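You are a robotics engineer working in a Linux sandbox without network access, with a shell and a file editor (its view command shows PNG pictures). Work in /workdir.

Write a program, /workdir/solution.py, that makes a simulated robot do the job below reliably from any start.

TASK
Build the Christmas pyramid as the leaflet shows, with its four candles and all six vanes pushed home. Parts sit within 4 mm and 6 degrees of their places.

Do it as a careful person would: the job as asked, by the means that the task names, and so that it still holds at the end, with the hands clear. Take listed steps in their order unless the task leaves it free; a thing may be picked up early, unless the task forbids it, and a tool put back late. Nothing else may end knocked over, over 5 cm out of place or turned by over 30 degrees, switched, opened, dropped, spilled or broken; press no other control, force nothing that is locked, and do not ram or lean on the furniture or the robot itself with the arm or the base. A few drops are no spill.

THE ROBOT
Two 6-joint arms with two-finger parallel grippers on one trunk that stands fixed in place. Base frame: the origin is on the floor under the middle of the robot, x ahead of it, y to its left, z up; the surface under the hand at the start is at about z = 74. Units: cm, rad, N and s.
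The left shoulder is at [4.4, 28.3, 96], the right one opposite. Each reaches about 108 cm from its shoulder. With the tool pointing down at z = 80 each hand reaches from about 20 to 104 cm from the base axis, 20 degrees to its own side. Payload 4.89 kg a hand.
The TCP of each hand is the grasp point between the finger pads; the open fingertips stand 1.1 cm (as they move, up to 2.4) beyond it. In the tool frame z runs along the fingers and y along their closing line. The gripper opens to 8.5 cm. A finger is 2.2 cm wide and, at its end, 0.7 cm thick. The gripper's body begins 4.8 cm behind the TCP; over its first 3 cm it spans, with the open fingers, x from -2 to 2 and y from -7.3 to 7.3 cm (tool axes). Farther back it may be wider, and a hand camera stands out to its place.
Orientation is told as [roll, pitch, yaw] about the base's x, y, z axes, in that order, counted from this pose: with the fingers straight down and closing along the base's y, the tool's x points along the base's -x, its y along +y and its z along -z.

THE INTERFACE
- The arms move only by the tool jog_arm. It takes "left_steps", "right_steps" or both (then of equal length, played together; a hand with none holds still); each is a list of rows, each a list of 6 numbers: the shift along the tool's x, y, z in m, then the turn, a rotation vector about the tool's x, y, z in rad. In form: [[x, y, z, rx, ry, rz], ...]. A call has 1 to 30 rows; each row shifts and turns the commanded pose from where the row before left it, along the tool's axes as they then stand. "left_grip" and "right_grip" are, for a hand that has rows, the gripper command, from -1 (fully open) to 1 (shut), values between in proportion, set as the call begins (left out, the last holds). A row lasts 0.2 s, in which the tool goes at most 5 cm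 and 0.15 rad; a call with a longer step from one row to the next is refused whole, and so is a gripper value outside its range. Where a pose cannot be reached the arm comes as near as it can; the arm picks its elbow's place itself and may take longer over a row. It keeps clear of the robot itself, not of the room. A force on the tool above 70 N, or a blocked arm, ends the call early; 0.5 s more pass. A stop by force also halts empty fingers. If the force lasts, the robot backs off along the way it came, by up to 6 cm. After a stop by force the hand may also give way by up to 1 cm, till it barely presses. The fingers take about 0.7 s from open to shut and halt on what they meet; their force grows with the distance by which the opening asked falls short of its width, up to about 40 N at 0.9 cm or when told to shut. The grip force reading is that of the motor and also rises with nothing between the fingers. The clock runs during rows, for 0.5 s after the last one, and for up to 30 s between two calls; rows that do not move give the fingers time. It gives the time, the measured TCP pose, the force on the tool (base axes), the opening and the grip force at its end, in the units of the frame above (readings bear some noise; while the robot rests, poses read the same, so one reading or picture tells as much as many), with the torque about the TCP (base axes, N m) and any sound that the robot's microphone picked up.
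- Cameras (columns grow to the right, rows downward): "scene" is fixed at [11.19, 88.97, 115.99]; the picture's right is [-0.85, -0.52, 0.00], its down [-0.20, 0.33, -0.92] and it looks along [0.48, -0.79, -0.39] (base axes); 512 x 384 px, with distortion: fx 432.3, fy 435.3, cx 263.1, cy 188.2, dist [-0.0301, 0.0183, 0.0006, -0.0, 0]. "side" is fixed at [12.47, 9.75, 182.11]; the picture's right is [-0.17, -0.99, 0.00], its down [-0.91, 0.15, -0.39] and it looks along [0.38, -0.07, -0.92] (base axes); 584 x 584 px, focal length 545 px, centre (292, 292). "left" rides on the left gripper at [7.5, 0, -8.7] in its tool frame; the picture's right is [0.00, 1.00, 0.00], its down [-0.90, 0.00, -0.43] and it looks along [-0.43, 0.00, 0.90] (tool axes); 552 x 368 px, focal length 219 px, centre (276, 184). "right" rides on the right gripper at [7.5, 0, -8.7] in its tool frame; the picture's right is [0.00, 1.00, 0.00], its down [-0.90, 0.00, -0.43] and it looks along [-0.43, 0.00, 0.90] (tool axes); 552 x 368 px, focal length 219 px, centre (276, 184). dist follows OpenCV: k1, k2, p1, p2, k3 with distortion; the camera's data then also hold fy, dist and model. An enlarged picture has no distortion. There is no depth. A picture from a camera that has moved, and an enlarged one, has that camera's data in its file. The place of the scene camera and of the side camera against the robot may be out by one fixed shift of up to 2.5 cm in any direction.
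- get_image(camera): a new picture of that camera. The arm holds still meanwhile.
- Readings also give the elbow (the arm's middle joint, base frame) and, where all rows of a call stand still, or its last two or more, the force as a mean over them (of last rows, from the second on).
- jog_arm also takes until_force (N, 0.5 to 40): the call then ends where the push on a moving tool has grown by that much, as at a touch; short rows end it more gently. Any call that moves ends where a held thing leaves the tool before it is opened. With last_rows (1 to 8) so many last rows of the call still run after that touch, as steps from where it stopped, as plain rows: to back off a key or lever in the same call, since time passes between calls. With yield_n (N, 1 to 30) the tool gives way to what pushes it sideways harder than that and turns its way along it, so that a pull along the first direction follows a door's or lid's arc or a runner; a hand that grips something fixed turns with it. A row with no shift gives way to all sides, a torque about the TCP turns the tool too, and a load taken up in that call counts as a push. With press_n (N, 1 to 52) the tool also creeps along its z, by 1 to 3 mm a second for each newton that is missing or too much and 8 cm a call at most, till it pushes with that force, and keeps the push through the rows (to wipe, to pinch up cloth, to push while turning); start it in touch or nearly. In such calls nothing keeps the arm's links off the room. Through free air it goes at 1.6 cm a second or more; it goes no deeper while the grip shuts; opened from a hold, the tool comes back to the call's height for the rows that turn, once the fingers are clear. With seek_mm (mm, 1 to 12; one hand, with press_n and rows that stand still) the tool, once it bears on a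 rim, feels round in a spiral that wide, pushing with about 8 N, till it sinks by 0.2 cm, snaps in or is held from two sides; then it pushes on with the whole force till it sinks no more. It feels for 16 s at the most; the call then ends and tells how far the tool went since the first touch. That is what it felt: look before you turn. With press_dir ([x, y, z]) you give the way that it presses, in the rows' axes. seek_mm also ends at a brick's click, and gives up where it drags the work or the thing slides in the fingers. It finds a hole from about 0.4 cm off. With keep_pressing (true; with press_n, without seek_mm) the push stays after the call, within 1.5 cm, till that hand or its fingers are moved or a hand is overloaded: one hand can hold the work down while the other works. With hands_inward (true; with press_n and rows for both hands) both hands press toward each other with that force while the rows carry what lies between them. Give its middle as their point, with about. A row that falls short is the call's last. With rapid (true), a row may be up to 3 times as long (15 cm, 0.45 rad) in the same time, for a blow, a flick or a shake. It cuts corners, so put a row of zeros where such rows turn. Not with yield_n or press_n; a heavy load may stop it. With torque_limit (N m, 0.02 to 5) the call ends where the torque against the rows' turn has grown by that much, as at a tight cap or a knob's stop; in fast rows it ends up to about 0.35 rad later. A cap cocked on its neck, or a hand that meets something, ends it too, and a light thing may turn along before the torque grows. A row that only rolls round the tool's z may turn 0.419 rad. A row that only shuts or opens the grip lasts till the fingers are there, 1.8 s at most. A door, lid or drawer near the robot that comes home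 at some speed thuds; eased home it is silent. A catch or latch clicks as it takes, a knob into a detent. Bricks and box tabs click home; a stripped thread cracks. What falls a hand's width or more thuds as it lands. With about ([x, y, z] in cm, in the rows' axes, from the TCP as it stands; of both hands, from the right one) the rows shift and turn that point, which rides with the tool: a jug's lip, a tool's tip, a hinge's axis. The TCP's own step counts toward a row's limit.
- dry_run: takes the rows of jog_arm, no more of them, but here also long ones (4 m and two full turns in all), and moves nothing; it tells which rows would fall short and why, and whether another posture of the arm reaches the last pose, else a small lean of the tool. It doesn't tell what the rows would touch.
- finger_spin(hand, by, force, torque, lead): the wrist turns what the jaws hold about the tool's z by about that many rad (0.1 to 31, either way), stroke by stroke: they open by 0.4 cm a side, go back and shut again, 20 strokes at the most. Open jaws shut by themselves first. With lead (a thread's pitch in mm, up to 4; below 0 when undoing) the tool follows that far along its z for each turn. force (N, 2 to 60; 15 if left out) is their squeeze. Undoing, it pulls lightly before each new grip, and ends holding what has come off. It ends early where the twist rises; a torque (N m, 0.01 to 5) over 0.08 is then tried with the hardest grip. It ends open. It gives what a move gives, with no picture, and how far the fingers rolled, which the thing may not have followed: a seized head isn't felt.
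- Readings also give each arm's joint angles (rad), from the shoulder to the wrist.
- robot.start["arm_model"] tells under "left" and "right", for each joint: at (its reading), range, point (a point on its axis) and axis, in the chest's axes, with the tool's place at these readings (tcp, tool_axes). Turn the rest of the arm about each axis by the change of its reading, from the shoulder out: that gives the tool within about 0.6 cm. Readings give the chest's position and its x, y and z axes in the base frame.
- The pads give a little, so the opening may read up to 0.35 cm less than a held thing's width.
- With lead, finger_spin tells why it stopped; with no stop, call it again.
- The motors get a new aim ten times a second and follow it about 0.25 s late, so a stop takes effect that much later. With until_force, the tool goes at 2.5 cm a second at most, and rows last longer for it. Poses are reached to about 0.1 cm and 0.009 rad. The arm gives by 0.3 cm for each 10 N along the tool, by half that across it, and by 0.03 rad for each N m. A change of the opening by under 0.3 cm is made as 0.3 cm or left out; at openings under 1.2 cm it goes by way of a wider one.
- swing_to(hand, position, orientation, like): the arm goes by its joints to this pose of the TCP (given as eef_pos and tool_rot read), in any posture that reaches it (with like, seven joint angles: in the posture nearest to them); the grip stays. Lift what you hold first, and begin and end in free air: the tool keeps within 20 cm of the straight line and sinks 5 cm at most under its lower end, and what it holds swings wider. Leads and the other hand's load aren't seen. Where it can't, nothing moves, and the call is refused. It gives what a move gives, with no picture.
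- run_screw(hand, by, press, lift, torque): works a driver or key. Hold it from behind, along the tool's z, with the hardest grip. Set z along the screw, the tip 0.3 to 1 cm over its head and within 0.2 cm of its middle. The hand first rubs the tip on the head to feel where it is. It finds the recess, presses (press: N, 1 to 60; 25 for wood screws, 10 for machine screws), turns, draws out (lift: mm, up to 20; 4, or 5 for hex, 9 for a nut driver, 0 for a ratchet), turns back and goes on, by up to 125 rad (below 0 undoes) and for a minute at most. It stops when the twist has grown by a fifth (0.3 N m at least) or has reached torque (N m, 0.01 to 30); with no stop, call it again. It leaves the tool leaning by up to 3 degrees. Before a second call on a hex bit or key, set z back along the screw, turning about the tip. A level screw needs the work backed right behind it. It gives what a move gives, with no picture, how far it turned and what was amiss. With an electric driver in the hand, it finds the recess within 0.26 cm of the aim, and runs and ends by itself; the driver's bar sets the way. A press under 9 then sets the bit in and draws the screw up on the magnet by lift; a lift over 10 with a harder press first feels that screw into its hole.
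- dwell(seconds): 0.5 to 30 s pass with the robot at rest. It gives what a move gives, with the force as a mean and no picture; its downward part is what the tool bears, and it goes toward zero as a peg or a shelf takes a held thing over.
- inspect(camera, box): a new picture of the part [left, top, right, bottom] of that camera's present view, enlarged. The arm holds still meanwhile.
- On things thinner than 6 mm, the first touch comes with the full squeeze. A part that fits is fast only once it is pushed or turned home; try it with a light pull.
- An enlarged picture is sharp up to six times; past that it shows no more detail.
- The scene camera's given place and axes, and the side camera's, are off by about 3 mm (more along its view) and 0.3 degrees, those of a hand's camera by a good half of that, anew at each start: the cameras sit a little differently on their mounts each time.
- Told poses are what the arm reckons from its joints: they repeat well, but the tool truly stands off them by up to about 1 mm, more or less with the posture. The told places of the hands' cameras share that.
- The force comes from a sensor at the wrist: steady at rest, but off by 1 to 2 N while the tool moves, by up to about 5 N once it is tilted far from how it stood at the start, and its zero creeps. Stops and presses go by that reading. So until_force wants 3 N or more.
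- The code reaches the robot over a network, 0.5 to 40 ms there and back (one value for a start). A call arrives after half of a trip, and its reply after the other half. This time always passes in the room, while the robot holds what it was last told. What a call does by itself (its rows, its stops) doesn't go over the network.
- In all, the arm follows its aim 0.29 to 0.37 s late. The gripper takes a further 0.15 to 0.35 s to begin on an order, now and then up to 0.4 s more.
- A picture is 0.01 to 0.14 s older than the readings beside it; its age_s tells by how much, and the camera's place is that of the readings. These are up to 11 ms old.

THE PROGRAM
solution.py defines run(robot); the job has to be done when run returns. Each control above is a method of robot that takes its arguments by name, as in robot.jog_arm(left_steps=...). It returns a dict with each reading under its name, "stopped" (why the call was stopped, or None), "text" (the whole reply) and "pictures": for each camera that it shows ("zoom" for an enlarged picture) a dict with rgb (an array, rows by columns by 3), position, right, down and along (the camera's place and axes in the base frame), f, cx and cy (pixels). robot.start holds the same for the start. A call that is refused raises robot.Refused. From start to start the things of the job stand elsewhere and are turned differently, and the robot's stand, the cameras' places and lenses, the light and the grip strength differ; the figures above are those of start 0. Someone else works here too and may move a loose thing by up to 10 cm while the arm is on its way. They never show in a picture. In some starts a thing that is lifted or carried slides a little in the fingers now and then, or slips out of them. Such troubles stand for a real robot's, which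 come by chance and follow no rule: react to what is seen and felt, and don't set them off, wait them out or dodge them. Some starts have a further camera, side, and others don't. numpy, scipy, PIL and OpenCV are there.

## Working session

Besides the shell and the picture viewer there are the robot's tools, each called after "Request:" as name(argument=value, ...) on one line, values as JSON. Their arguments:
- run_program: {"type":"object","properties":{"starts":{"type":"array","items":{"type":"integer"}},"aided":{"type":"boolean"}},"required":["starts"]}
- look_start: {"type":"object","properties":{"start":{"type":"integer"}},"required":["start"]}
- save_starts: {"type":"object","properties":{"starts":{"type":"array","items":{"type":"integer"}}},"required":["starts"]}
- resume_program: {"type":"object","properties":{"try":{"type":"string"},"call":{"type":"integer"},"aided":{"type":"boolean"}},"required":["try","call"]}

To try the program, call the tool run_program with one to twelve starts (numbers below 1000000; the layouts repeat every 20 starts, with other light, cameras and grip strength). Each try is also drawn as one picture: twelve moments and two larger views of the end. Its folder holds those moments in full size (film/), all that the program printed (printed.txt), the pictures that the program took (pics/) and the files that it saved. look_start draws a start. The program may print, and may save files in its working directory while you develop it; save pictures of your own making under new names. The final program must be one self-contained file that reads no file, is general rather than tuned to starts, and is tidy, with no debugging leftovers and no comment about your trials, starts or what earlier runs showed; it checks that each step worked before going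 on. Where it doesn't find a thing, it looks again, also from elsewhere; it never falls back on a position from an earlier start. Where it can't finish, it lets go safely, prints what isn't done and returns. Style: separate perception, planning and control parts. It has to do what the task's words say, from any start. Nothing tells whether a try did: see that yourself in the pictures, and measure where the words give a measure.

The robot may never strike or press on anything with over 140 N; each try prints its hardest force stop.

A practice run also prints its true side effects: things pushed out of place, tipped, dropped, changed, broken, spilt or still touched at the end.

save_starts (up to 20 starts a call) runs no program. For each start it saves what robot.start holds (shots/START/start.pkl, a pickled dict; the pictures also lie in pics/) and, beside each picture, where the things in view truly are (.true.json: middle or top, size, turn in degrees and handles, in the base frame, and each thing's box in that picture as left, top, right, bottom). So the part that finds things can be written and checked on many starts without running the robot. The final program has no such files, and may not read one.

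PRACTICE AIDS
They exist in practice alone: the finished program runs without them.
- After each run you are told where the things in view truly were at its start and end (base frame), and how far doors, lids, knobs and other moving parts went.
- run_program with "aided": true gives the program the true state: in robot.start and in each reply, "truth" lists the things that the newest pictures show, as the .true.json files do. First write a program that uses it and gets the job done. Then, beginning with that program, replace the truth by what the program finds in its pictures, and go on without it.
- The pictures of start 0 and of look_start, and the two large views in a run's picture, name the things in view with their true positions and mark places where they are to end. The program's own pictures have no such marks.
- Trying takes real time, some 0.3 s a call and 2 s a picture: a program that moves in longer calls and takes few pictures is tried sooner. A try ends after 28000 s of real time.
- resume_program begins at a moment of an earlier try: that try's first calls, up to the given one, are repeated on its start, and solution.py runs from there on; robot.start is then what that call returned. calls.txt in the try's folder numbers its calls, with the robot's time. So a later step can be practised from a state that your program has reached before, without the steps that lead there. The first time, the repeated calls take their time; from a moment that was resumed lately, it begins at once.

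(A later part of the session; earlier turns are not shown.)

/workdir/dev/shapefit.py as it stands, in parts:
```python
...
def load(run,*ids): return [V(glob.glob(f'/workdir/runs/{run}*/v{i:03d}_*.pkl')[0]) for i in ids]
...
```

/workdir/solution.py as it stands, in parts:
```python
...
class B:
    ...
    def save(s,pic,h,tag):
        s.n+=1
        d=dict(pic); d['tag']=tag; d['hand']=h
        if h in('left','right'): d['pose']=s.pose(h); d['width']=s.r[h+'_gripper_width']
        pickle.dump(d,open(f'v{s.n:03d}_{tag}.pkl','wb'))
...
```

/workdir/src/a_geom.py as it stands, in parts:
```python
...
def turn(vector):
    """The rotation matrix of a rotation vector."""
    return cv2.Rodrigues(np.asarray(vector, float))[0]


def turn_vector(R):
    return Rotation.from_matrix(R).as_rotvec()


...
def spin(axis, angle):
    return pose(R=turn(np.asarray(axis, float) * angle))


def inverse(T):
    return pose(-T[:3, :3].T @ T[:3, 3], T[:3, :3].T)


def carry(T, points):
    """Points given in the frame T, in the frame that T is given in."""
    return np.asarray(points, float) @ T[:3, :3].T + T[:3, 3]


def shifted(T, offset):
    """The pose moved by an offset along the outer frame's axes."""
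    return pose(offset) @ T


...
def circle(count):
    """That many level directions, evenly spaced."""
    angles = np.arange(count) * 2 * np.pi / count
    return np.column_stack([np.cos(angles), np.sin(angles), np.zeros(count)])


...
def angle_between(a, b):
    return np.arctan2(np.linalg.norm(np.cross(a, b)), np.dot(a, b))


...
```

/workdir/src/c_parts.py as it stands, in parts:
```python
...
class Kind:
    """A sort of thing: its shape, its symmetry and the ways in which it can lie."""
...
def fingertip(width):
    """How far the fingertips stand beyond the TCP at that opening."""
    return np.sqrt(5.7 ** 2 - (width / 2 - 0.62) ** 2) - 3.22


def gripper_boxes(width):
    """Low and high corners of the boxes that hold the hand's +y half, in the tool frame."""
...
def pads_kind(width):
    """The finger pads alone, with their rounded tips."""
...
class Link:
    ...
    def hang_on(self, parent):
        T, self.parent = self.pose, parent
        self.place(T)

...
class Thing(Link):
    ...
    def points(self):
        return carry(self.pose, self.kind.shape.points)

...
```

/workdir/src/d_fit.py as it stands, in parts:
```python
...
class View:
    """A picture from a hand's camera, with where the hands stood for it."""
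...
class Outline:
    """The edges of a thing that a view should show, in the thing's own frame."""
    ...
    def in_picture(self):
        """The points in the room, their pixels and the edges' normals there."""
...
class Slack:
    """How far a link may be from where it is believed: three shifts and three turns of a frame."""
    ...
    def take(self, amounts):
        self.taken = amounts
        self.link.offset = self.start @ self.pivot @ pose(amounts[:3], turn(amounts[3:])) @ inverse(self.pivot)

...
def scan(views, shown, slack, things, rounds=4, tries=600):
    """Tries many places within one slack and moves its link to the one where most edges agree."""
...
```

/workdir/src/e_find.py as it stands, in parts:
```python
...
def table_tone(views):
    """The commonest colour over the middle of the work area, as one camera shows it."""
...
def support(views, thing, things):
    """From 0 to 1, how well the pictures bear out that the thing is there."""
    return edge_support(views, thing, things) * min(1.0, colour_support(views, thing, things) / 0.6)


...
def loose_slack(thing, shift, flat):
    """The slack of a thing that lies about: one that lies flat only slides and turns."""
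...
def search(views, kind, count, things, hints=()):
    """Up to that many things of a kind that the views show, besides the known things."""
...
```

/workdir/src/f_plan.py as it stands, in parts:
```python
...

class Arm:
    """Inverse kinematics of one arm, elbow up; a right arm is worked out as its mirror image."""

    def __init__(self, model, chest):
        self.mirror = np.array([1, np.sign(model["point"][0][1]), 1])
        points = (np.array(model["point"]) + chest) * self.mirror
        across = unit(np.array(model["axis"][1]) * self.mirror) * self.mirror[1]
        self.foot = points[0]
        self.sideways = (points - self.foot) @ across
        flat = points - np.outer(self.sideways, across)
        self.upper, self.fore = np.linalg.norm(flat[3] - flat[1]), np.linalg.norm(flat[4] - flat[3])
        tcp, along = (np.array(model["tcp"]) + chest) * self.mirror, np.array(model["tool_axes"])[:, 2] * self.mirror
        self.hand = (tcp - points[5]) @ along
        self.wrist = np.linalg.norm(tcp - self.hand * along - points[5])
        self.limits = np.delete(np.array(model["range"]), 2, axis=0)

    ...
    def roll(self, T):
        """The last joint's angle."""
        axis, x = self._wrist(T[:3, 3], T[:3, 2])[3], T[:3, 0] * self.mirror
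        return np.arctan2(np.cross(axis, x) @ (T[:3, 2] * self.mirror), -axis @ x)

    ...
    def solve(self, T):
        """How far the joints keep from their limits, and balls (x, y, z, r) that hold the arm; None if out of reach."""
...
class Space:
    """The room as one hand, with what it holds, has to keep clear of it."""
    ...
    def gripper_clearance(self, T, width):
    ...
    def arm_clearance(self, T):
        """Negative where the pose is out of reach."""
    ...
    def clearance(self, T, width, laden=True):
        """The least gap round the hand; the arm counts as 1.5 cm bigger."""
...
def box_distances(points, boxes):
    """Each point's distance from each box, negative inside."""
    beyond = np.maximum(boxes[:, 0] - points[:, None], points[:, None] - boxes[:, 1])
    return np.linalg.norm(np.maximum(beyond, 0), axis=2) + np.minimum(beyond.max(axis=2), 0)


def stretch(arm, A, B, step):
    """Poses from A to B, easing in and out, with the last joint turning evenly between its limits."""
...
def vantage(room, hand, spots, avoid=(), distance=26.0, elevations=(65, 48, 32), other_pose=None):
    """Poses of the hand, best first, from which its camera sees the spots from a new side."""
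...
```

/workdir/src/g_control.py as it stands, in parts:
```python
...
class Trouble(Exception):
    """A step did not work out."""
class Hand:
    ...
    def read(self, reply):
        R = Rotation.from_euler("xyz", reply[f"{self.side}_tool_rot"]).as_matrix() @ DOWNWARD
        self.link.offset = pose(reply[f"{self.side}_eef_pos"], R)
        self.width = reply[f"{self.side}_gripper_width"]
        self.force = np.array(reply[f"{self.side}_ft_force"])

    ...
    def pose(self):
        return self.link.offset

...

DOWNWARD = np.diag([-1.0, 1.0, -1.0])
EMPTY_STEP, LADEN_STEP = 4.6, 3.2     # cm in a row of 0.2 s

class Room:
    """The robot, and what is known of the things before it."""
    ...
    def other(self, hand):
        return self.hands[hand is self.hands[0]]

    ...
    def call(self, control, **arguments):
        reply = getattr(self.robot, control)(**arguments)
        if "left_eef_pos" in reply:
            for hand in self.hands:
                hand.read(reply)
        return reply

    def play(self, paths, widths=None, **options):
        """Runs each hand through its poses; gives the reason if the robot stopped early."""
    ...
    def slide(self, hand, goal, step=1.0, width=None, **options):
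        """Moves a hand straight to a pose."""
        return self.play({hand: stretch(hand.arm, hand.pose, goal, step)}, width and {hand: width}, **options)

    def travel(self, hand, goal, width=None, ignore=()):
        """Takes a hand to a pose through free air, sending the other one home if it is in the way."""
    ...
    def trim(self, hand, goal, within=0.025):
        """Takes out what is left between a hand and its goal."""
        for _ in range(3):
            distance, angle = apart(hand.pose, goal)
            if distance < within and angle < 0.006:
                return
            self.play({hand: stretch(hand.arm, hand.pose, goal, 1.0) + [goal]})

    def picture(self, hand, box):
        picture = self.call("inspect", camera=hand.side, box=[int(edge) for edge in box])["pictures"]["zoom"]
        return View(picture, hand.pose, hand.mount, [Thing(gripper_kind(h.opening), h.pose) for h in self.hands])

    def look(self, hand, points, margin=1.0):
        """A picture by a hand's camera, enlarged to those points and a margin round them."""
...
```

```bash
cd /workdir; sed -i 's/np.array(model\["tool_axes"\])\[:, 2\] \* self.mirror/np.array(model["tool_axes"][2]) * self.mirror/' src/f_plan.py
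python - <<'E'
s=open('/workdir/src/f_plan.py').read()
s+='''

class Grasp:
    """A way to hold a part: the tool's pose in the part's frame."""

    def __init__(self, kind, frame, width, lean, depth, cost):
        self.tool = frame @ pose(R=DOWNWARD) @ spin(Y, lean) @ pose((0, 0, -depth))
        self.width, self.opening = width, width + 1.8
        self.cost = cost + abs(lean) + 0.1 * max(0, depth - 0.6)
        self.points = carry(inverse(self.tool), kind.shape.points)
        within = self.points[(np.abs(self.points[:, 0]) < 2) & (np.abs(self.points[:, 1]) < 3)]
        self.standoff = fingertip(self.opening) - within[:, 2].min() + 1.5

    def fits(self):
        """Whether the part keeps clear of the hand but for the pads."""
        local = self.points * (1, 1, 1)
        local[:, 1] = np.abs(local[:, 1])
        gaps = box_distances(local, gripper_boxes(self.width)).min(axis=0)
        return gaps[:4].min() > -0.06 and gaps[4:].min() > 0.3


@functools.lru_cache(maxsize=None)
def grasps(kind):
    """The ways to hold a kind of part, its symmetry aside."""
    leans = deg([0, 15, -15, 30, -30, 45, -45, 60, -60])
    depths = (0.6, 1.5, 2.0, 2.4)
    if kind is TURNTABLE:
        spots = [((0, 0, 14.6), 0.6, leans, depths), ((0, 0, 9.2), 1.56, deg([60, -60, 75, -75]), (1.5,))]
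    elif kind is PILLAR:
        spots = [((0, 0, 8.6), 2.06, leans, depths)]
    elif kind is CANDLE:
        spots = [((0, 0, 5.5), 1.37, leans, depths)]
    elif kind is BEAM:
        spots = [((0, 0, 0), 2.8, leans[:5], (2.0, 2.4))]
    elif kind is HUB:
        spots = [((0, 0, 4.3), 1.49, leans, (1.6, 2.0, 2.4))]
    else:
        spots = [((1.35, 0, 0), 1.2, deg([0]), (1.6, 2.1, 2.4))]
    found = [Grasp(kind, pose(place) @ side, width, lean, depth, 0.3 * k)
             for k, (place, width, leans, depths) in enumerate(spots) for lean in leans for depth in depths
             for side in turns(Z, 1 if kind in (TURNTABLE, PILLAR, CANDLE, HUB) else 2)]
    return [grasp for grasp in found if grasp.fits()]


def likenesses(kind):
    """The moves that leave a part alike to the fingers."""
    return turns(Z, 24) if kind.round or kind is HUB else kind.twins


def best_pose(space, frames, grasp, width, standoff):
    """Of the part's frames, the one at which the hand has most room and ease, with its cost."""
    hand, best = space.hand, (np.inf, None)
    for frame in frames:
        T = frame @ grasp.tool
        lean = angle_between(T[:3, 2], -Z)
        solved = lean < deg(63) and hand.arm.solve(T)
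        if not solved:
            continue
        cost = lean ** 2 + 0.05 * abs(hand.arm.roll(T)) + 2 * max(0, 0.3 - solved[0])
        if cost >= best[0]:
            continue
        gap = min(space.clearance(shifted(T, share * standoff(T)), width, laden=False) for share in (0, 0.5, 1))
        if gap > 0.06:
            best = min(best, (cost + 0.5 * max(0, 1 - gap / 1.5) + max(0, 1 - gap / 0.3), frame), key=lambda item: item[0])
    return best
'''
s=s.replace("local = self.points * (1, 1, 1)","local = self.points.copy()")
s=s.replace("class Arm:",'DOWNWARD = np.diag([-1.0, 1.0, -1.0])     # the tool\'s axes when its angles read zero\n\n\nclass Arm:')
open('/workdir/src/f_plan.py','w').write(s)
s=open('/workdir/src/g_control.py').read()
s=s.replace("DOWNWARD = np.diag([-1.0, 1.0, -1.0])\n","")
open('/workdir/src/g_control.py','w').write(s)
E
cat > src/h_job.py <<'E'


# ======================================================================================
# Control: the job
# ======================================================================================

STOCK = [(BASE, 1), (CANDLE_RACK, 1), (VANE_RACK, 1), (LEAFLET, 1), (TURNTABLE, 1), (VANE, 6), (BEAM, 1),
         (CANDLE, 4), (PILLAR, 2), (HUB, 1)]


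class Builder(Room):
    def all_of(self, kind):
        return [thing for thing in self.things if thing.kind is kind]

    def calibrate(self):
        """Finds how each camera sits on its hand, from the finger pads at three openings."""
        views = {hand: [] for hand in self.hands}
        pads = []
        for width in (OPEN, 5.0, 1.5):
            self.play({hand: [hand.pose] for hand in self.hands}, {hand: width for hand in self.hands})
            for hand in self.hands:
                view = self.picture(hand, (156, 180, 396, 340))
                view.hands = []
                views[hand].append(view)
                pads.append(Thing(pads_kind(hand.width), np.eye(4), view.tool))
        for hand in self.hands:
            own = [pad for pad in pads if any(pad.parent is view.tool for view in views[hand])]
            slack = Slack(hand.mount, 0.17, 0.002)
            scan(views[hand], own, slack, [], tries=1500)
            fit(views[hand], own, [slack], [])

    def overview(self):
        views = []
        for x, y, pitch in ((38, 42, 3), (50, 18, -15)):
            goals = {hand: pose((x, y * hand.arm.mirror[1], 113), turn(Y * deg(pitch)) @ DOWNWARD) for hand in self.hands}
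            self.play({hand: stretch(hand.arm, hand.pose, goal, EMPTY_STEP) + [goal] for hand, goal in goals.items()},
                      {hand: OPEN for hand in self.hands})
            views += [self.picture(hand, (left, 0, left + 369, 246)) for hand in self.hands for left in (0, 183)]
        return views

    def take_stock(self):
        self.play({hand: stretch(hand.arm, hand.pose, shifted(hand.pose, Z * (113 - hand.pose[2, 3])), EMPTY_STEP)
                   for hand in self.hands})
        self.survey = self.overview()
        self.calibrate()
        for hand in self.hands:
            hand.mount.table_tone = table_tone([view for view in self.survey if view.mount is hand.mount])
        for kind, count in STOCK:
            hints = [rack.pose @ slot for rack in self.all_of(VANE_RACK) for slot in RACK_SLOTS if kind is VANE]
            self.things += search(self.survey, kind, count, self.things, hints)
        for thing in self.things:
            thing.views = self.survey

    def choose(self, parts, seat):
        """The hand, part and grasp by which one of the parts gets to the seat most easily."""
        options = []
        for hand, part in itertools.product(self.hands, parts):
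            space = Space(self, hand, [part], self.other(hand).home)
            extra = np.linalg.norm(part.middle - hand.home[:3, 3]) / 40
            for grasp in sorted(grasps(part.kind), key=lambda g: g.cost):
                if options and grasp.cost + extra > options[0][0]:
                    break
                cost, frame = best_pose(space, [part.pose @ twin for twin in likenesses(part.kind)], grasp, grasp.opening,
                                        lambda T: -grasp.standoff * T[:3, 2])
                if frame is None:
                    continue
                more, end = best_pose(space, [seat.pose @ twin for twin in seat.twins], grasp, grasp.width + 1.0,
                                      lambda T: 3 * seat.outward)
                if end is not None:
                    options.append((cost + more + grasp.cost + extra, hand, part, grasp, frame))
                    options.sort(key=lambda option: option[0])
        if not options:
            raise Trouble(f"no grasp takes a {parts[0].kind.name} to its place")
        return options[0][1:]

    def refine(self, thing, view, shift=0.3):
        """Betters a thing's pose by a new picture along with the earlier ones; gives the new picture's support."""
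        slack = loose_slack(thing, shift, False)
        sways = [Slack(old.tool, 0.05, 0.001) for old in thing.views]
        scan([view], [thing], slack, self.things)
        fit(thing.views + [view], [thing], [slack] + sways, self.things)
        for sway in sways:
            sway.take(np.zeros(6))
        return support([view], thing, self.things)

    def pick(self, hand, part, grasp, frame):
        part.place(frame @ np.eye(4)) if part.kind is not HUB else None
        twin = inverse(part.pose) @ frame
        self.travel(hand, frame @ grasp.tool @ pose((0, 0, -grasp.standoff)), grasp.opening)
        borne = self.refine(part, self.look(hand, part.points))
        if borne < BORNE_OUT:
            raise Trouble(f"the {part.kind.name} is not where it was")
        goal = part.pose @ twin @ grasp.tool
        self.slide(hand, goal @ pose((0, 0, -grasp.standoff + 0.7)), 1.5)
        if self.slide(hand, goal, 0.5, until_force=8):
            raise Trouble("the fingers met something")
        self.trim(hand, goal, 0.08)
        self.grip(hand, 0)
        if abs(hand.width - grasp.width + 0.1) > 0.3:
            raise Trouble(f"the fingers missed the {part.kind.name}")
        part.parent, part.offset = hand.link, inverse(twin @ grasp.tool)
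        part.grasp = grasp
        out = part.pose[:3, 0] * 2.6 if part.kind is VANE else Z * 2.6
        self.slide(hand, shifted(hand.pose, out), 0.6)

    def sight(self, hand, part, targets, slacks, spots):
        """Measures the held part against its targets, with the hand's own camera and the other's from aside."""
        helper = self.other(hand)
        own = self.look(hand, spots)
        for T in vantage(self, helper, spots, [own.eye])[:3]:
            try:
                if T is not helper.pose:
                    self.travel(helper, T, OPEN)
                break
            except Trouble:
                continue
        views = [own, self.look(helper, spots)]
        sway = Slack(views[1].tool, 0.1, 0.002)
        grip = Slack(part, (0.25, 0.04, 0.3), (0.015, 0.06, 0.015), hand.pose)
        scan(views[:1], targets, slacks[0], self.things)
        scan(views[1:], targets, sway, self.things)
        for slack in slacks[1:]:
            scan(views, [slack.link], slack, self.things)
        scan(views, [part], grip, self.things)
        fit(views, targets + [part], [*slacks, sway, grip], self.things, (8, 6, 4, 3, 2.5, 2, 2, 2))
        return views


class Seat(Link):
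    """The place of a part on the thing that takes it."""

    def __init__(self, kind, offset, parent, way=Z):
        super().__init__(offset, parent)
        self.kind, self.way = kind, way
        self.twins = likenesses(kind)

    @property
    def outward(self):
        return self.pose[:3, :3] @ self.way
E
cat > dev/tail.py <<'E'


# ---------------------------------------------------------------- development only
import pickle, time, os
from PIL import Image
np.set_printoptions(precision=3, suppress=True, linewidth=170)
DEV = dict(calls=0, n=0, t0=time.time(), sim=0)
_call = Room.call
def _dcall(self, control, **a):
    r = _call(self, control, **a); DEV['calls'] += 1; DEV['sim'] = r.get('time', DEV['sim']); DEV['last'] = r
    if r.get('stopped') and 'as much as was asked' not in r['stopped']: print('  [stop]', DEV['calls'], r['stopped'][:200])
    t = r.get('text', '')
    for line in t.split('\n'):
        if 'sound' in line.lower() or 'heard' in line.lower(): print('  [snd]', DEV['calls'], line[:200])
    return r
Room.call = _dcall
def log(*a): print(f"[{DEV['calls']} {DEV['sim']:.0f}s {time.time()-DEV['t0']:.0f}r]", *a, flush=True)
def eul(T): return np.degrees(Rotation.from_matrix(T[:3, :3]).as_euler('xyz'))
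def P(T): return f'{T[:3,3]} {eul(T).round(1)}'
def overlay(v, things, occ):
    im = v.rgb.copy()
    for t in things:
        o = Outline(v, t, occ, 4)
        if len(o):
            for (x, y), oo in zip(o.in_picture()[1], o.outer): cv2.circle(im, (int(round(x)), int(round(y))), 0, (0, 255, 0) if oo else (0, 255, 255), -1)
    return im
def snap(tag, views, things, occ):
    DEV['n'] += 1
    ims = [overlay(v, things, occ) for v in views]
    if len(ims) > 2: ims = [np.vstack(ims[k:k + 2]) if len(ims[k:k + 2]) == 2 else np.vstack([ims[k], 0 * ims[k]]) for k in range(0, len(ims), 2)]
    Image.fromarray(np.hstack(ims)).save(f"o{DEV['calls']:04d}_{tag}.jpg", quality=90)
KINDS = {k.name: k for k in (BASE, TURNTABLE, PILLAR, CANDLE, BEAM, HUB, VANE, CANDLE_RACK, VANE_RACK, LEAFLET)}
class _Pk(pickle.Pickler):
    def persistent_id(s, o):
        if isinstance(o, Kind) and o.name in KINDS: return ('kind', o.name)
        if isinstance(o, type) and globals().get(o.__name__) is o and o.__module__ == Kind.__module__: return ('cls', o.__name__)
        if o is DEV.get('robot', 0): return ('robot', '')
class _Up(pickle.Unpickler):
    def persistent_load(s, p): return KINDS[p[1]] if p[0] == 'kind' else globals()[p[1]] if p[0] == 'cls' else DEV.get('robot')
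def _vstate(v): return {k: x for k, x in v.__dict__.items() if k not in ('edge_distance', 'lab', 'chances')}
def _vset(v, d):
    v.__dict__.update(d); v.chances = None
    v.lab = cv2.GaussianBlur(cv2.cvtColor(v.rgb.astype(np.float32) / 255, cv2.COLOR_RGB2Lab), (0, 0), 0.8)
View.__getstate__ = _vstate; View.__setstate__ = _vset
def dump(name, o):
    with open(name, 'wb') as f: _Pk(f).dump(o)
def undump(name):
    with open(name, 'rb') as f: return _Up(f).load()
def checkpoint(b, tag):
    dump(f'ck_{tag}.pkl', (b, DEV['calls'])); log('checkpoint', tag)
def restore(robot, path):
    DEV['robot'] = robot
    b, DEV['calls'] = undump(path)
    for h in b.hands: h.read(robot.start)
    return b
def probe(b, hand, way, total, step=.15, limit=25):
    f0 = hand.force.copy(); p0 = hand.pose[:3, 3].copy(); out = []
    for k in range(int(total / step)):
        T = shifted(hand.pose, way * step); b.play({hand: [T]})
        f = hand.force - f0; d = hand.pose[:3, 3] - p0
        out.append(f'{d@way:.2f}:{-f@way:.1f}/{np.linalg.norm(f-(f@way)*way):.1f}')
        if np.linalg.norm(f) > limit: break
    log('probe', ' '.join(out))
E
cat > dev/e1.py <<'E'
def put(b, kind, seat, hover, depth, spots_of, targets, slacks_of):
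    parts = [t for t in b.all_of(kind) if t.parent is None]
    hand, part, grasp, frame = b.choose(parts, seat)
    log('pick', kind.name, hand.side, P(part.pose), 'grasp', P(grasp.tool))
    _r = b.refine
    def refine(t, v):
        T0 = t.pose; s = _r(t, v); log('refine', round(s, 2), P(inverse(T0) @ t.pose)); snap('pick_' + kind.name, [v], [t], b.things); return s
    b.refine = refine; b.pick(hand, part, grasp, frame); del b.refine
    log('picked', hand.width, hand.force)
    space = Space(b, hand, [], b.other(hand).home)
    _, end = best_pose(space, [seat.pose @ t for t in seat.twins], grasp, grasp.width + 1, lambda T: 3 * seat.outward)
    twin = inverse(seat.pose) @ end
    k = inverse(grasp.tool) @ inverse(part.offset) if kind is not HUB else np.eye(4)
    if kind is HUB: twin = twin @ grasp.tool @ part.offset
    goal = lambda out: shifted(seat.pose @ twin @ inverse(part.offset), out * seat.outward)
    T = goal(hover[1]) @ pose((-hover[0][0], -hover[0][1], 0))
    b.travel(hand, T)
    o0 = part.offset; sl = slacks_of()
    views = b.sight(hand, part, targets, sl, spots_of(part))
    log('sight', 'inhand', P(part.offset @ inverse(o0)), 'slacks', [s.taken for s in sl], 'sup', [round(support([v], t, b.things), 2) for v in views for t in [part, targets[0]]])
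    snap('sight_' + kind.name, views, targets + [part], b.things); dump(f"s{DEV['calls']:04d}.pkl", (views, b.things))
    return hand, part, goal
def finish(b, hand, part, seat, goal, depth, limit=20):
    b.slide(hand, goal(depth + .3), 1.0); log('residual', P(inverse(goal(depth + .3)) @ hand.pose))
    b.trim(hand, goal(depth + .3)); log('trimmed', P(inverse(goal(depth + .3)) @ hand.pose))
    probe(b, hand, -seat.outward, depth + 1.6, limit=limit)
    log('end', P(inverse(seat.pose) @ part.pose))
    b.slide(hand, shifted(hand.pose, seat.outward * .03 * max(0, hand.force @ seat.outward - 2)))
    log('relaxed', P(inverse(seat.pose) @ part.pose), hand.force)
    part.hang_on(seat.parent)
    b.grip(hand, part.grasp.width + 1.2)
    b.slide(hand, hand.pose @ pose((0, 0, -part.grasp.standoff)), 1.5)
def run(robot):
    DEV['robot'] = robot
    b = Builder(robot); b.take_stock()
    for t in b.things: log(t.kind.name, P(t.pose))
    snap('survey', b.survey, b.things, b.things); checkpoint(b, 'stock')
    base, = b.all_of(BASE)
    bs = lambda: [Slack(base, (.15, .15, .1), (.002, .002, .01))]
    seat = Seat(TURNTABLE, pose((0, 0, 1.85)), base)
    hand, tt, goal = put(b, TURNTABLE, seat, ((0, 0), 2.5), 1.35, lambda p: np.vstack([carry(base.pose, 9 * circle(12) + 3.4 * Z), carry(p.pose, [(0, 0, z) for z in (6, 8, 10)])]), [base], bs)
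    finish(b, hand, tt, seat, goal, 1.35, 10); checkpoint(b, 'tt')
    for at in SOCKETS:
        seat = Seat(PILLAR, pose((*at, SOCKET_TOP - LOWER_PEG)), base)
        hand, p, goal = put(b, PILLAR, seat, ((0, 0), 3), 1.8, lambda p: np.vstack([carry(seat.pose, 1.5 * circle(8) + 1.9 * Z), carry(p.pose, 1.1 * circle(6) + .3 * Z), carry(p.pose, 1.1 * circle(3) + 3.5 * Z)]), [base], bs)
        finish(b, hand, p, seat, goal, 1.8)
    checkpoint(b, 'pillars')
    for at in CUPS:
        seat = Seat(CANDLE, pose((*at, 2.0)), base)
        hand, p, goal = put(b, CANDLE, seat, ((0, 0), 2.4), 1.2, lambda p: np.vstack([carry(seat.pose, 1.5 * circle(8) + 1.3 * Z), carry(p.pose, .8 * circle(6) + .3 * Z), carry(p.pose, .8 * circle(3) + 3 * Z)]), [base], bs)
        finish(b, hand, p, seat, goal, 1.2, 25)
    checkpoint(b, 'candles')
E
cat > mk.sh <<'E'
#!/bin/bash
cd /workdir; cat src/[a-z]_*.py dev/tail.py dev/$1.py > solution.py; python -c "import ast;ast.parse(open('solution.py').read())"
E
chmod +x mk.sh; ./mk.sh e1; python - <<'E'
exec(open('/workdir/dev/t.py').read())
for k in(TURNTABLE,PILLAR,CANDLE,BEAM,HUB,VANE):
    t=time.time();g=sorted(grasps(k),key=lambda g:g.cost); print(k.name,len(g),round(time.time()-t,2),[(x.tool[:3,3].round(2).tolist(),round(x.standoff,1)) for x in g[:4]])
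E
```

```text
turntable 40 0.07 [([0.0, 0.0, 15.2], np.float64(5.5)), ([0.0, 0.0, 16.1], np.float64(4.6)), ([0.0, 0.0, 16.6], np.float64(4.1)), ([0.0, 0.0, 17.0], np.float64(3.7))]
pillar 36 0.01 [([0.0, 0.0, 9.2], np.float64(8.1)), ([0.0, 0.0, 10.1], np.float64(7.2)), ([0.0, 0.0, 10.6], np.float64(6.7)), ([0.0, 0.0, 11.0], np.float64(6.3))]
candle 36 0.01 [([0.0, 0.0, 6.1], np.float64(5.2)), ([0.0, 0.0, 7.0], np.float64(4.3)), ([0.0, 0.0, 7.5], np.float64(3.8)), ([0.0, 0.0, 7.9], np.float64(3.4))]
beam 20 0.01 [([0.0, 0.0, 2.0], np.float64(2.3)), ([0.0, 0.0, 2.0], np.float64(2.3)), ([0.0, 0.0, 2.4], np.float64(1.9)), ([0.0, 0.0, 2.4], np.float64(1.9))]
hub 23 0.01 [([0.0, 0.0, 5.9], np.float64(3.4)), ([0.0, 0.0, 6.3], np.float64(3.0)), ([0.0, 0.0, 6.7], np.float64(2.6)), ([0.41, 0.0, 5.85], np.float64(3.4))]
vane 6 0.0 [([1.35, 0.0, 1.6], np.float64(3.1)), ([1.35, 0.0, 1.6], np.float64(3.1)), ([1.35, 0.0, 2.1], np.float64(2.6)), ([1.35, 0.0, 2.1], np.float64(2.6))]
```

Request:
run_program(starts=[0])

```text
start 0: the program crashed; ended at 90 s after 60 calls; force stops 0; side effects: py pillar0 is still touched; picture: runs/008_start0/film.png
truly, at the start (base frame, cm): pyramid base middle [47.8, -2.6, 75.7], turned -86.0 degrees; pyramid turntable middle [66.8, 38.4, 82.2], turned 115.0 degrees; turned pillar middle [60.8, 22.9, 81.3], turned -179.0 degrees; turned pillar middle [61.0, 16.4, 81.3], turned -179.0 degrees; thin candle middle [47.5, 34.6, 78.3], turned -179.0 degrees; thin candle middle [47.7, 28.4, 78.3], turned -179.0 degrees; thin candle middle [47.8, 22.2, 78.3], turned -179.0 degrees; thin candle middle [48.0, 16.0, 78.3], turned -179.0 degrees; cross beam middle [43.1, 47.1, 74.6], turned 3.0 degrees; rotor hub middle [37.4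, -30.7, 77.5], turned 148.0 degrees; rotor vane middle [44.9, -26.4, 78.0], turned 104.0 degrees; rotor vane middle [51.9, -24.6, 78.0], turned 104.0 degrees; rotor vane middle [58.9, -22.9, 78.0], turned 104.0 degrees; rotor vane middle [47.8, -38.0, 78.0], turned -76.0 degrees; rotor vane middle [54.8, -36.3, 78.0], turned -76.0 degrees; rotor vane middle [61.8, -34.6, 78.0], turned -76.0 degrees
truly, at the end (base frame, cm): pyramid base middle [47.8, -2.6, 75.7], turned -86.0 degrees; pyramid turntable middle [47.9, -2.6, 84.2], turned 63.0 degrees; turned pillar middle [48.6, -10.8, 88.0], turned -69.0 degrees; turned pillar middle [61.0, 16.4, 81.3], turned -179.0 degrees; thin candle middle [47.5, 34.6, 78.3], turned -179.0 degrees; thin candle middle [47.7, 28.4, 78.3], turned -179.0 degrees; thin candle middle [47.8, 22.2, 78.3], turned -179.0 degrees; thin candle middle [48.0, 16.0, 78.3], turned -179.0 degrees; cross beam middle [43.1, 47.1, 74.6], turned 3.0 degrees; rotor hub middle [37.4, -30.7, 77.5], turned 148.0 degrees; rotor vane middle [44.9, -26.4, 78.0], turned 104.0 degrees; rotor vane middle [51.9, -24.6, 78.0], turned 104.0 degrees; rotor vane middle [58.9, -22.9, 78.0], turned 104.0 degrees; rotor vane middle [47.8, -38.0, 78.0], turned -76.0 degrees; rotor vane middle [54.8, -36.3, 78.0], turned -76.0 degrees; rotor vane middle [61.8, -34.6, 78.0], turned -76.0 degrees
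4  0.8  3.8]
[20 10s 27r] candle [47.786 16.04  74.642] [-0.2  1.  -1.5]
[20 10s 27r] candle [47.647 22.247 75.522] [ 0.6 -0.1  4.4]
[20 10s 27r] pillar [60.921 16.54  74.44 ] [ 0.3 -0.1  2.2]
[20 10s 27r] pillar [60.712 22.942 74.493] [-0.1 -0.1 -1.4]
[20 10s 27r] hub [ 37.272 -30.688  74.632] [  1.1  -0.3 -31.9]
[20 10s 27r] checkpoint stock
[20 10s 27r] pick turntable left [63.74  38.322 74.396] [  1.9 -20.5 176.3] grasp [ 0.   0.  15.2] [180.   0. 180.]
[22 28s 38r] refine 0.84 [ 0.125  0.032 -0.133] [ 0.1 -0.3  0. ]
[26 35s 44r] picked 0.6 [ 0.5  0.  -0.4]
[30 48s 59r] sight inhand [ 0.064  0.01  -0.099] [ 0.1 -0.5 -0. ] slacks [array([ 0.029, -0.135, -0.021,  0.002, -0.001, -0.002])] sup [np.float64(0.86), np.float64(0.9), np.float64(0.82), np.float64(0.77)]
[31 49s 61r] residual [-0.07  -0.048 -0.006] [ 0.1 -0.1  0.2]
[34 52s 63r] trimmed [-0.069 -0.048 -0.056] [ 0.1 -0.   0.2]
[48 64s 76r] probe 0.23:-0.5/0.6 0.35:-0.2/0.5 0.48:0.1/0.4 0.62:0.1/0.5 0.75:-0.2/0.4 0.88:-0.2/0.5 1.04:0.1/0.4 1.28:-0.1/0.3 1.40:-0.0/0.4 1.51:-0.0/0.3 1.66:-0.2/0.2 1.68:3.2/0.6 1.67:7.3/1.3 1.67:9.9/1.7
[48 64s 76r] end [-0.108 -0.036  0.036] [  -0.1   -0.  -135.2]
[49 64s 77r] relaxed [-0.108 -0.036  0.036] [  -0.1   -0.  -135.2] [-0.8  0.9  5.4]
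[51 68s 79r] checkpoint tt
[51 68s 80r] pick pillar left [60.712 22.942 74.493] [-0.1 -0.1 -1.4] grasp [0.  0.  9.2] [180.   0. 180.]
[53 71s 83r] refine 0.68 [-0.005  0.071  0.163] [ 0.  -0.1  0. ]
[58 80s 90r] picked 2.12 [-0.2  0.  -0.5]
Traceback (most recent call last):
  File "solution.py", line 1534, in run
    hand, p, goal = put(b, PILLAR, seat, ((0, 0), 3), 1.8, lambda p: np.vstack([carry(seat.pose, 1.5 * circle(8) + 1.9 * Z), carry(p.pose, 1.1 * circle(6) + .3 * Z), carry(p.pose, 1.1 * circle(3) + 3.5 * Z)]), [base], bs)
                    ~~~^^^^^^^^^^^^^^^^^^^^^^^^^^^^^^^^^^^^^^^^^^^^^^^^^^^^^^^^^^^^^^^^^^^^^^^^^^^^^^^^^^^^^^^^^^^^^^^^^^^^^^^^^^^^^^^^^^^^^^^^^^^^^^^^^^^^^^^^^^^^^^^^^^^^^^^^^^^^^^^^^^^^^^^^^^^^^^^^^^^^^^^^^^^^^^^^^^^^^^
  File "solution.py", line 1506, in put
    b.travel(hand, T)
    ~~~~~~~~^^^^^^^^^
  File "solution.py", line 1258, in travel
    raise Trouble(f"the {hand.side} hand was held up on its way ({stopped})")
<run_path>.Trouble: the left hand was held up on its way (None)
```

```bash
cd /workdir/runs/008_start0; head -22 printed.txt; tail -4 calls.txt | cut -c1-400; ls; ls film pics | head -40
```

```text
[20 10s 27r] base [47.717 -2.53  73.865] [ 0.  -0.  93.9]
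[20 10s 27r] candle rack [54.379 25.806 74.004] [  -0.     0.  -178.6]
[20 10s 27r] vane rack [ 53.213 -30.481  73.877] [-0. -0. 14.]
[20 10s 27r] turntable [63.74  38.322 74.396] [  1.9 -20.5 176.3]
[20 10s 27r] vane [ 53.811 -32.848  76.849] [ -1.8 -16.  -75.8]
[20 10s 27r] vane [ 60.857 -31.127  76.706] [ -0.8 -16.8 -76. ]
[20 10s 27r] vane [ 52.677 -28.097  76.781] [ -1.6 -16.2 104.1]
[20 10s 27r] vane [ 46.808 -34.571  76.853] [ -1.2 -16.4 -75.8]
[20 10s 27r] vane [ 59.698 -26.35   76.744] [ -1.4 -16.3 104.4]
[20 10s 27r] vane [ 45.651 -29.849  76.858] [ -1.6 -15.8 104. ]
[20 10s 27r] beam [42.978 47.019 74.862] [0.7 0.3 3. ]
[20 10s 27r] candle [47.386 34.517 74.744] [-0.5  0.2  2. ]
[20 10s 27r] candle [47.47  28.332 74.74 ] [-0.4  0.8  3.8]
[20 10s 27r] candle [47.786 16.04  74.642] [-0.2  1.  -1.5]
[20 10s 27r] candle [47.647 22.247 75.522] [ 0.6 -0.1  4.4]
[20 10s 27r] pillar [60.921 16.54  74.44 ] [ 0.3 -0.1  2.2]
[20 10s 27r] pillar [60.712 22.942 74.493] [-0.1 -0.1 -1.4]
[20 10s 27r] hub [ 37.272 -30.688  74.632] [  1.1  -0.3 -31.9]
[20 10s 27r] checkpoint stock
[20 10s 27r] pick turntable left [63.74  38.322 74.396] [  1.9 -20.5 176.3] grasp [ 0.   0.  15.2] [180.   0. 180.]
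[22 28s 38r] refine 0.84 [ 0.125  0.032 -0.133] [ 0.1 -0.3  0. ]
[26 35s 44r] picked 0.6 [ 0.5  0.  -0.4]
57 78.5 s jog_arm
58 80.3 s jog_arm
59 87.1 s jog_arm
60 89.5 s jog_arm
calls.txt
ck_stock.pkl
ck_tt.pkl
film
film.png
o0020_survey.jpg
o0022_pick_turntable.jpg
o0030_sight_turntable.jpg
o0053_pick_pillar.jpg
pics
printed.txt
s0030.pkl
solution.py
film:
00_0s.png
01_6s.png
02_28s.png
03_33s.png
04_41s.png
05_48s.png
06_59s.png
07_64s.png
08_71s.png
09_77s.png
10_87s.png
11_90s.png

pics:
000_left.json
000_left.png
000_right.json
000_right.png
000_scene.json
000_scene.png
000_side.json
000_side.png
003_zoom.json
003_zoom.png
004_zoom.json
004_zoom.png
005_zoom.json
005_zoom.png
006_zoom.json
006_zoom.png
009_zoom.json
009_zoom.png
010_zoom.json
010_zoom.png
011_zoom.json
011_zoom.png
012_zoom.json
012_zoom.png
014_zoom.json
```

View /workdir/runs/008_start0/film.png

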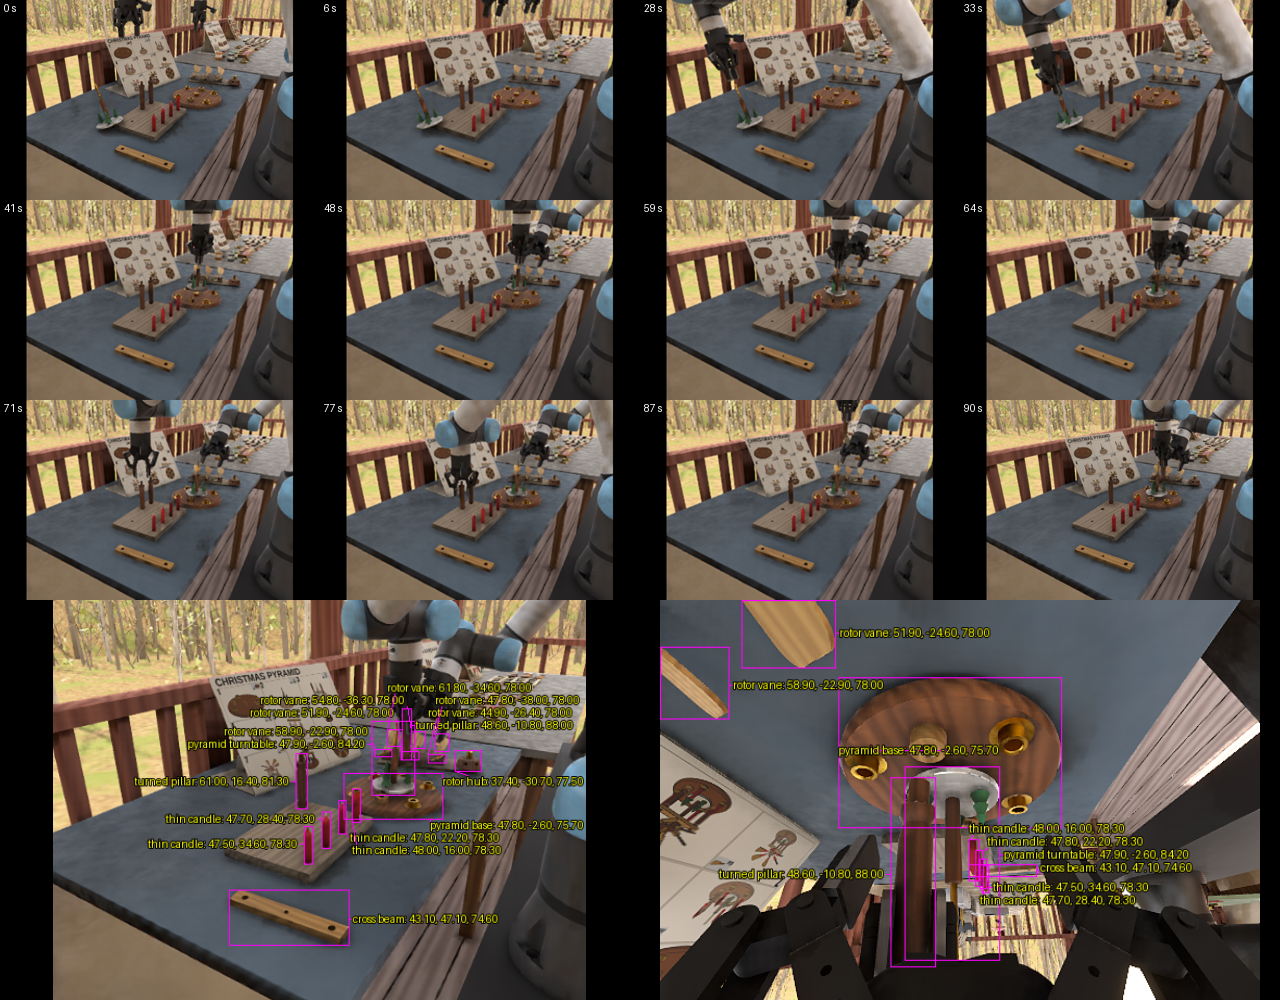

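View /workdir/runs/008_start0/o0020_survey.jpg

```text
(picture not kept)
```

View /workdir/runs/008_start0/o0030_sight_turntable.jpg

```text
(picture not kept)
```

```bash
cd /workdir; cat > dev/e2.py <<'E'
def run(robot):
    DEV['robot'] = robot
    b = Builder(robot); L, R = b.hands
    b.play({h: stretch(h.arm, h.pose, shifted(h.pose, Z * (113 - h.pose[2, 3])), 4) for h in b.hands})
    A = pose((47, 5, 108), DOWNWARD)
    b.play({L: stretch(L.arm, L.pose, A, 4) + [A], R: stretch(R.arm, R.pose, R.home, 4)})
    def raw(rows, **k):
        b.call('jog_arm', left_steps=[[x / 100 for x in r[:3]] + list(r[3:]) for r in rows], **k); return inverse(T0) @ L.pose
    T0 = L.pose
    print('still', [raw([[0] * 6])[:3, 3] for _ in range(3)])
    for ax in range(3):
        T0 = L.pose; e = np.eye(6)[ax]
        print('axis', ax, ' '.join(str(raw([(e * s * .03).tolist()])[:3, 3].round(2)) for s in [1] * 8 + [-1] * 8))
    T0 = L.pose; c = np.zeros(3); rg = np.random.default_rng(0); out = []
    for k in range(8):
        d = rg.uniform(-.1, .1, 3); c += d
        out.append((raw([[0, 0, -.5, 0, 0, 0], [d[0], d[1], .5, 0, 0, 0], [0] * 6])[:3, 3] - c).round(2))
    print('hop z', *out); out = []
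    for k in range(8):
        d = rg.uniform(-.1, .1, 3); c += d
        out.append((raw([[d[0], d[1], d[2], 0, 0, 0], [0] * 6, [0] * 6])[:3, 3] - c).round(2))
    print('plain', *out); out = []
    for k in range(6):
        d = rg.uniform(-.1, .1, 3); c += d; raw([[0, 0, -.5, 0, 0, 0]])
        out.append((raw([[d[0], d[1], .5, 0, 0, 0], [0] * 6], until_force=10)[:3, 3] - c).round(2))
    print('until', *out)
    def dry(h, T):
        rows = [np.r_[s[:3, 3] / 100, turn_vector(s[:3, :3])].tolist() for s in [inverse(a) @ c for a, c in itertools.pairwise([h.pose] + T)]]
        r = robot.dry_run(**{h.side + '_steps': rows}); return r
    H = np.array([47., 0, 102])
    T = pose(H + (0, -4.3, -1), turn(X * deg(-18)) @ turn(Z * deg(90)) @ DOWNWARD)
    b.play({L: stretch(L.arm, L.pose, L.home, 4)}); b.play({R: stretch(R.arm, R.pose, T, 4) + [T]}, {R: 1.2}); print(P(R.pose), R.pose[:3, 0], R.pose[:3, 2])
    for el in (45, 25):
        G = pose(H + (0, 0, 0), turn(X * deg(el - 90)) @ turn(Z * deg(-90)) @ DOWNWARD)
        S = G @ pose((0, 0, -16)); b.play({L: stretch(L.arm, L.pose, S, 4) + [S]}, {L: 3})
        path = [G @ pose((0, 0, -d)) for d in range(15, -1, -1)]
        sp = Space(b, L); print('el', el, G[:3, 0], G[:3, 2], 'model', [(round(sp.gripper_clearance(T, 3), 1), round(sp.arm_clearance(T), 1)) for T in path[6:]])
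        r = dry(L, path); print(list(r.keys()), r['text'][:700])
E
./mk.sh e2
```

```text
(no output)
```

Request:
run_program(starts=[0])

```text
start 0: the program ran to its end; ended at 87 s after 87 calls; force stops 0; side effects: none; picture: runs/009_start0/film.png
truly, at the start (base frame, cm): pyramid base middle [47.8, -2.6, 75.7], turned -86.0 degrees; pyramid turntable middle [66.8, 38.4, 82.2], turned 115.0 degrees; turned pillar middle [60.8, 22.9, 81.3], turned -179.0 degrees; turned pillar middle [61.0, 16.4, 81.3], turned -179.0 degrees; thin candle middle [47.5, 34.6, 78.3], turned -179.0 degrees; thin candle middle [47.7, 28.4, 78.3], turned -179.0 degrees; thin candle middle [47.8, 22.2, 78.3], turned -179.0 degrees; thin candle middle [48.0, 16.0, 78.3], turned -179.0 degrees; cross beam middle [43.1, 47.1, 74.6], turned 3.0 degrees; rotor hub middle [37.4, -30.7, 77.5], turned 148.0 degrees; rotor vane middle [44.9, -26.4, 78.0], turned 104.0 degrees; rotor vane middle [51.9, -24.6, 78.0], turned 104.0 degrees; rotor vane middle [58.9, -22.9, 78.0], turned 104.0 degrees; rotor vane middle [47.8, -38.0, 78.0], turned -76.0 degrees; rotor vane middle [54.8, -36.3, 78.0], turned -76.0 degrees; rotor vane middle [61.8, -34.6, 78.0], turned -76.0 degrees
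truly, at the end (base frame, cm): pyramid base middle [47.8, -2.6, 75.7], turned -86.0 degrees; pyramid turntable middle [66.8, 38.4, 82.2], turned 115.0 degrees; turned pillar middle [60.8, 22.9, 81.3], turned -179.0 degrees; turned pillar middle [61.0, 16.4, 81.3], turned -179.0 degrees; thin candle middle [47.5, 34.6, 78.3], turned -179.0 degrees; thin candle middle [47.7, 28.4, 78.3], turned -179.0 degrees; thin candle middle [47.8, 22.2, 78.3], turned -179.0 degrees; thin candle middle [48.0, 16.0, 78.3], turned -179.0 degrees; cross beam middle [43.1, 47.1, 74.6], turned 3.0 degrees; rotor hub middle [37.4, -30.7, 77.5], turned 148.0 degrees; rotor vane middle [44.9, -26.4, 78.0], turned 104.0 degrees; rotor vane middle [51.9, -24.6, 78.0], turned 104.0 degrees; rotor vane middle [58.9, -22.9, 78.0], turned 104.0 degrees; rotor vane middle [47.8, -38.0, 78.0], turned -76.0 degrees; rotor vane middle [54.8, -36.3, 78.0], turned -76.0 degrees; rotor vane middle [61.8, -34.6, 78.0], turned -76.0 degrees
still [array([-0.02,  0.01,  0.  ]), array([-0.02,  0.01,  0.01]), array([-0.02,  0.01,  0.01])]
axis 0 [ 0.    0.   -0.01] [ 0.07 -0.04 -0.  ] [ 0.07 -0.04 -0.  ] [ 0.14  0.04 -0.01] [ 0.14  0.04 -0.01] [ 0.22  0.   -0.02] [ 0.22  0.   -0.02] [ 0.23  0.   -0.02] [ 0.22  0.   -0.02] [ 0.22  0.   -0.02] [ 0.22  0.   -0.02] [ 0.14  0.05 -0.03] [ 0.15  0.05 -0.03] [ 0.15  0.04 -0.03] [ 0.09 -0.06 -0.  ] [-0.02  0.   -0.03]
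axis 1 [0. 0. 0.] [0. 0. 0.] [0.05 0.12 0.02] [0.05 0.12 0.02] [-0.02  0.15  0.02] [0.03 0.24 0.03] [0.03 0.24 0.02] [0.03 0.24 0.02] [0.03 0.24 0.02] [0.03 0.24 0.02] [ 0.    0.15 -0.01] [0.   0.14 0.  ] [0.07 0.1  0.01] [0.07 0.1  0.  ] [0.   0.03 0.01] [0.   0.03 0.01]
axis 2 [0. 0. 0.] [0. 0. 0.] [ 0.01 -0.02  0.08] [ 0.01 -0.02  0.07] [ 0.01 -0.02  0.07] [ 0.02 -0.02  0.2 ] [ 0.01 -0.02  0.19] [ 0.02 -0.02  0.19] [ 0.01 -0.02  0.19] [ 0.01 -0.02  0.19] [ 0.02 -0.02  0.19] [ 0.03 -0.01  0.06] [ 0.02 -0.01  0.07] [ 0.03 -0.01  0.07] [ 0.02 -0.02 -0.01] [ 0.03 -0.02 -0.  ]
hop z [ 0.03 -0.01  0.12] [ 0.03 -0.03  0.03] [-0.03  0.04 -0.05] [0.02 0.02 0.06] [0.02 0.05 0.02] [-0.04 -0.01  0.04] [-0.01  0.    0.13] [-0.02  0.04  0.1 ]
plain [-0.03  0.05  0.11] [0.01 0.04 0.05] [-0.03  0.05  0.12] [ 0.02 -0.02  0.07] [-0.01  0.04  0.1 ] [0.02 0.03 0.13] [0.   0.06 0.15] [-0.04 -0.01  0.13]
until [0.01 0.05 0.1 ] [-0.03  0.01  0.13] [-0.04  0.    0.17] [-0.03  0.02  0.23] [0.01 0.08 0.31] [ 0.02 -0.03  0.29]
[ 47.01  -4.29 100.98] [180.  -18.1 -90. ] [ 0.    -0.95   0.311] [ 0.    -0.311 -0.95 ]
el 45 [-0.     0.707 -0.707] [ 0.    -0.707 -0.707] model [(np.float64(1.5), np.float64(3.5)), (np.float64(1.0), np.float64(3.5)), (np.float64(0.9), np.float64(3.5)), (np.float64(0.9), np.float64(3.5)), (np.float64(0.9), np.float64(3.5)), (np.float64(0.7), np.float64(3.5)), (np.float64(0.5), np.float64(3.5)), (np.float64(0.1), np.float64(3.5)), (np.float64(-0.2), np.float64(3.5)), (np.float64(-0.5), np.float64(3.5))]
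['stopped', 'text', 'every row is in reach', 'pictures'] every row is in reach
el 25 [-0.     0.423 -0.906] [ 0.    -0.906 -0.423] model [(np.float64(3.5), 4.0), (np.float64(2.9), 4.0), (np.float64(2.6), 4.0), (np.float64(2.6), 4.0), (np.float64(2.6), 4.0), (np.float64(2.2), 4.0), (np.float64(1.5), 4.0), (np.float64(0.8), 4.0), (np.float64(0.6), 4.0), (np.float64(-0.0), 4.0)]
['stopped', 'text', 'every row is in reach', 'pictures'] every row is in reach
```

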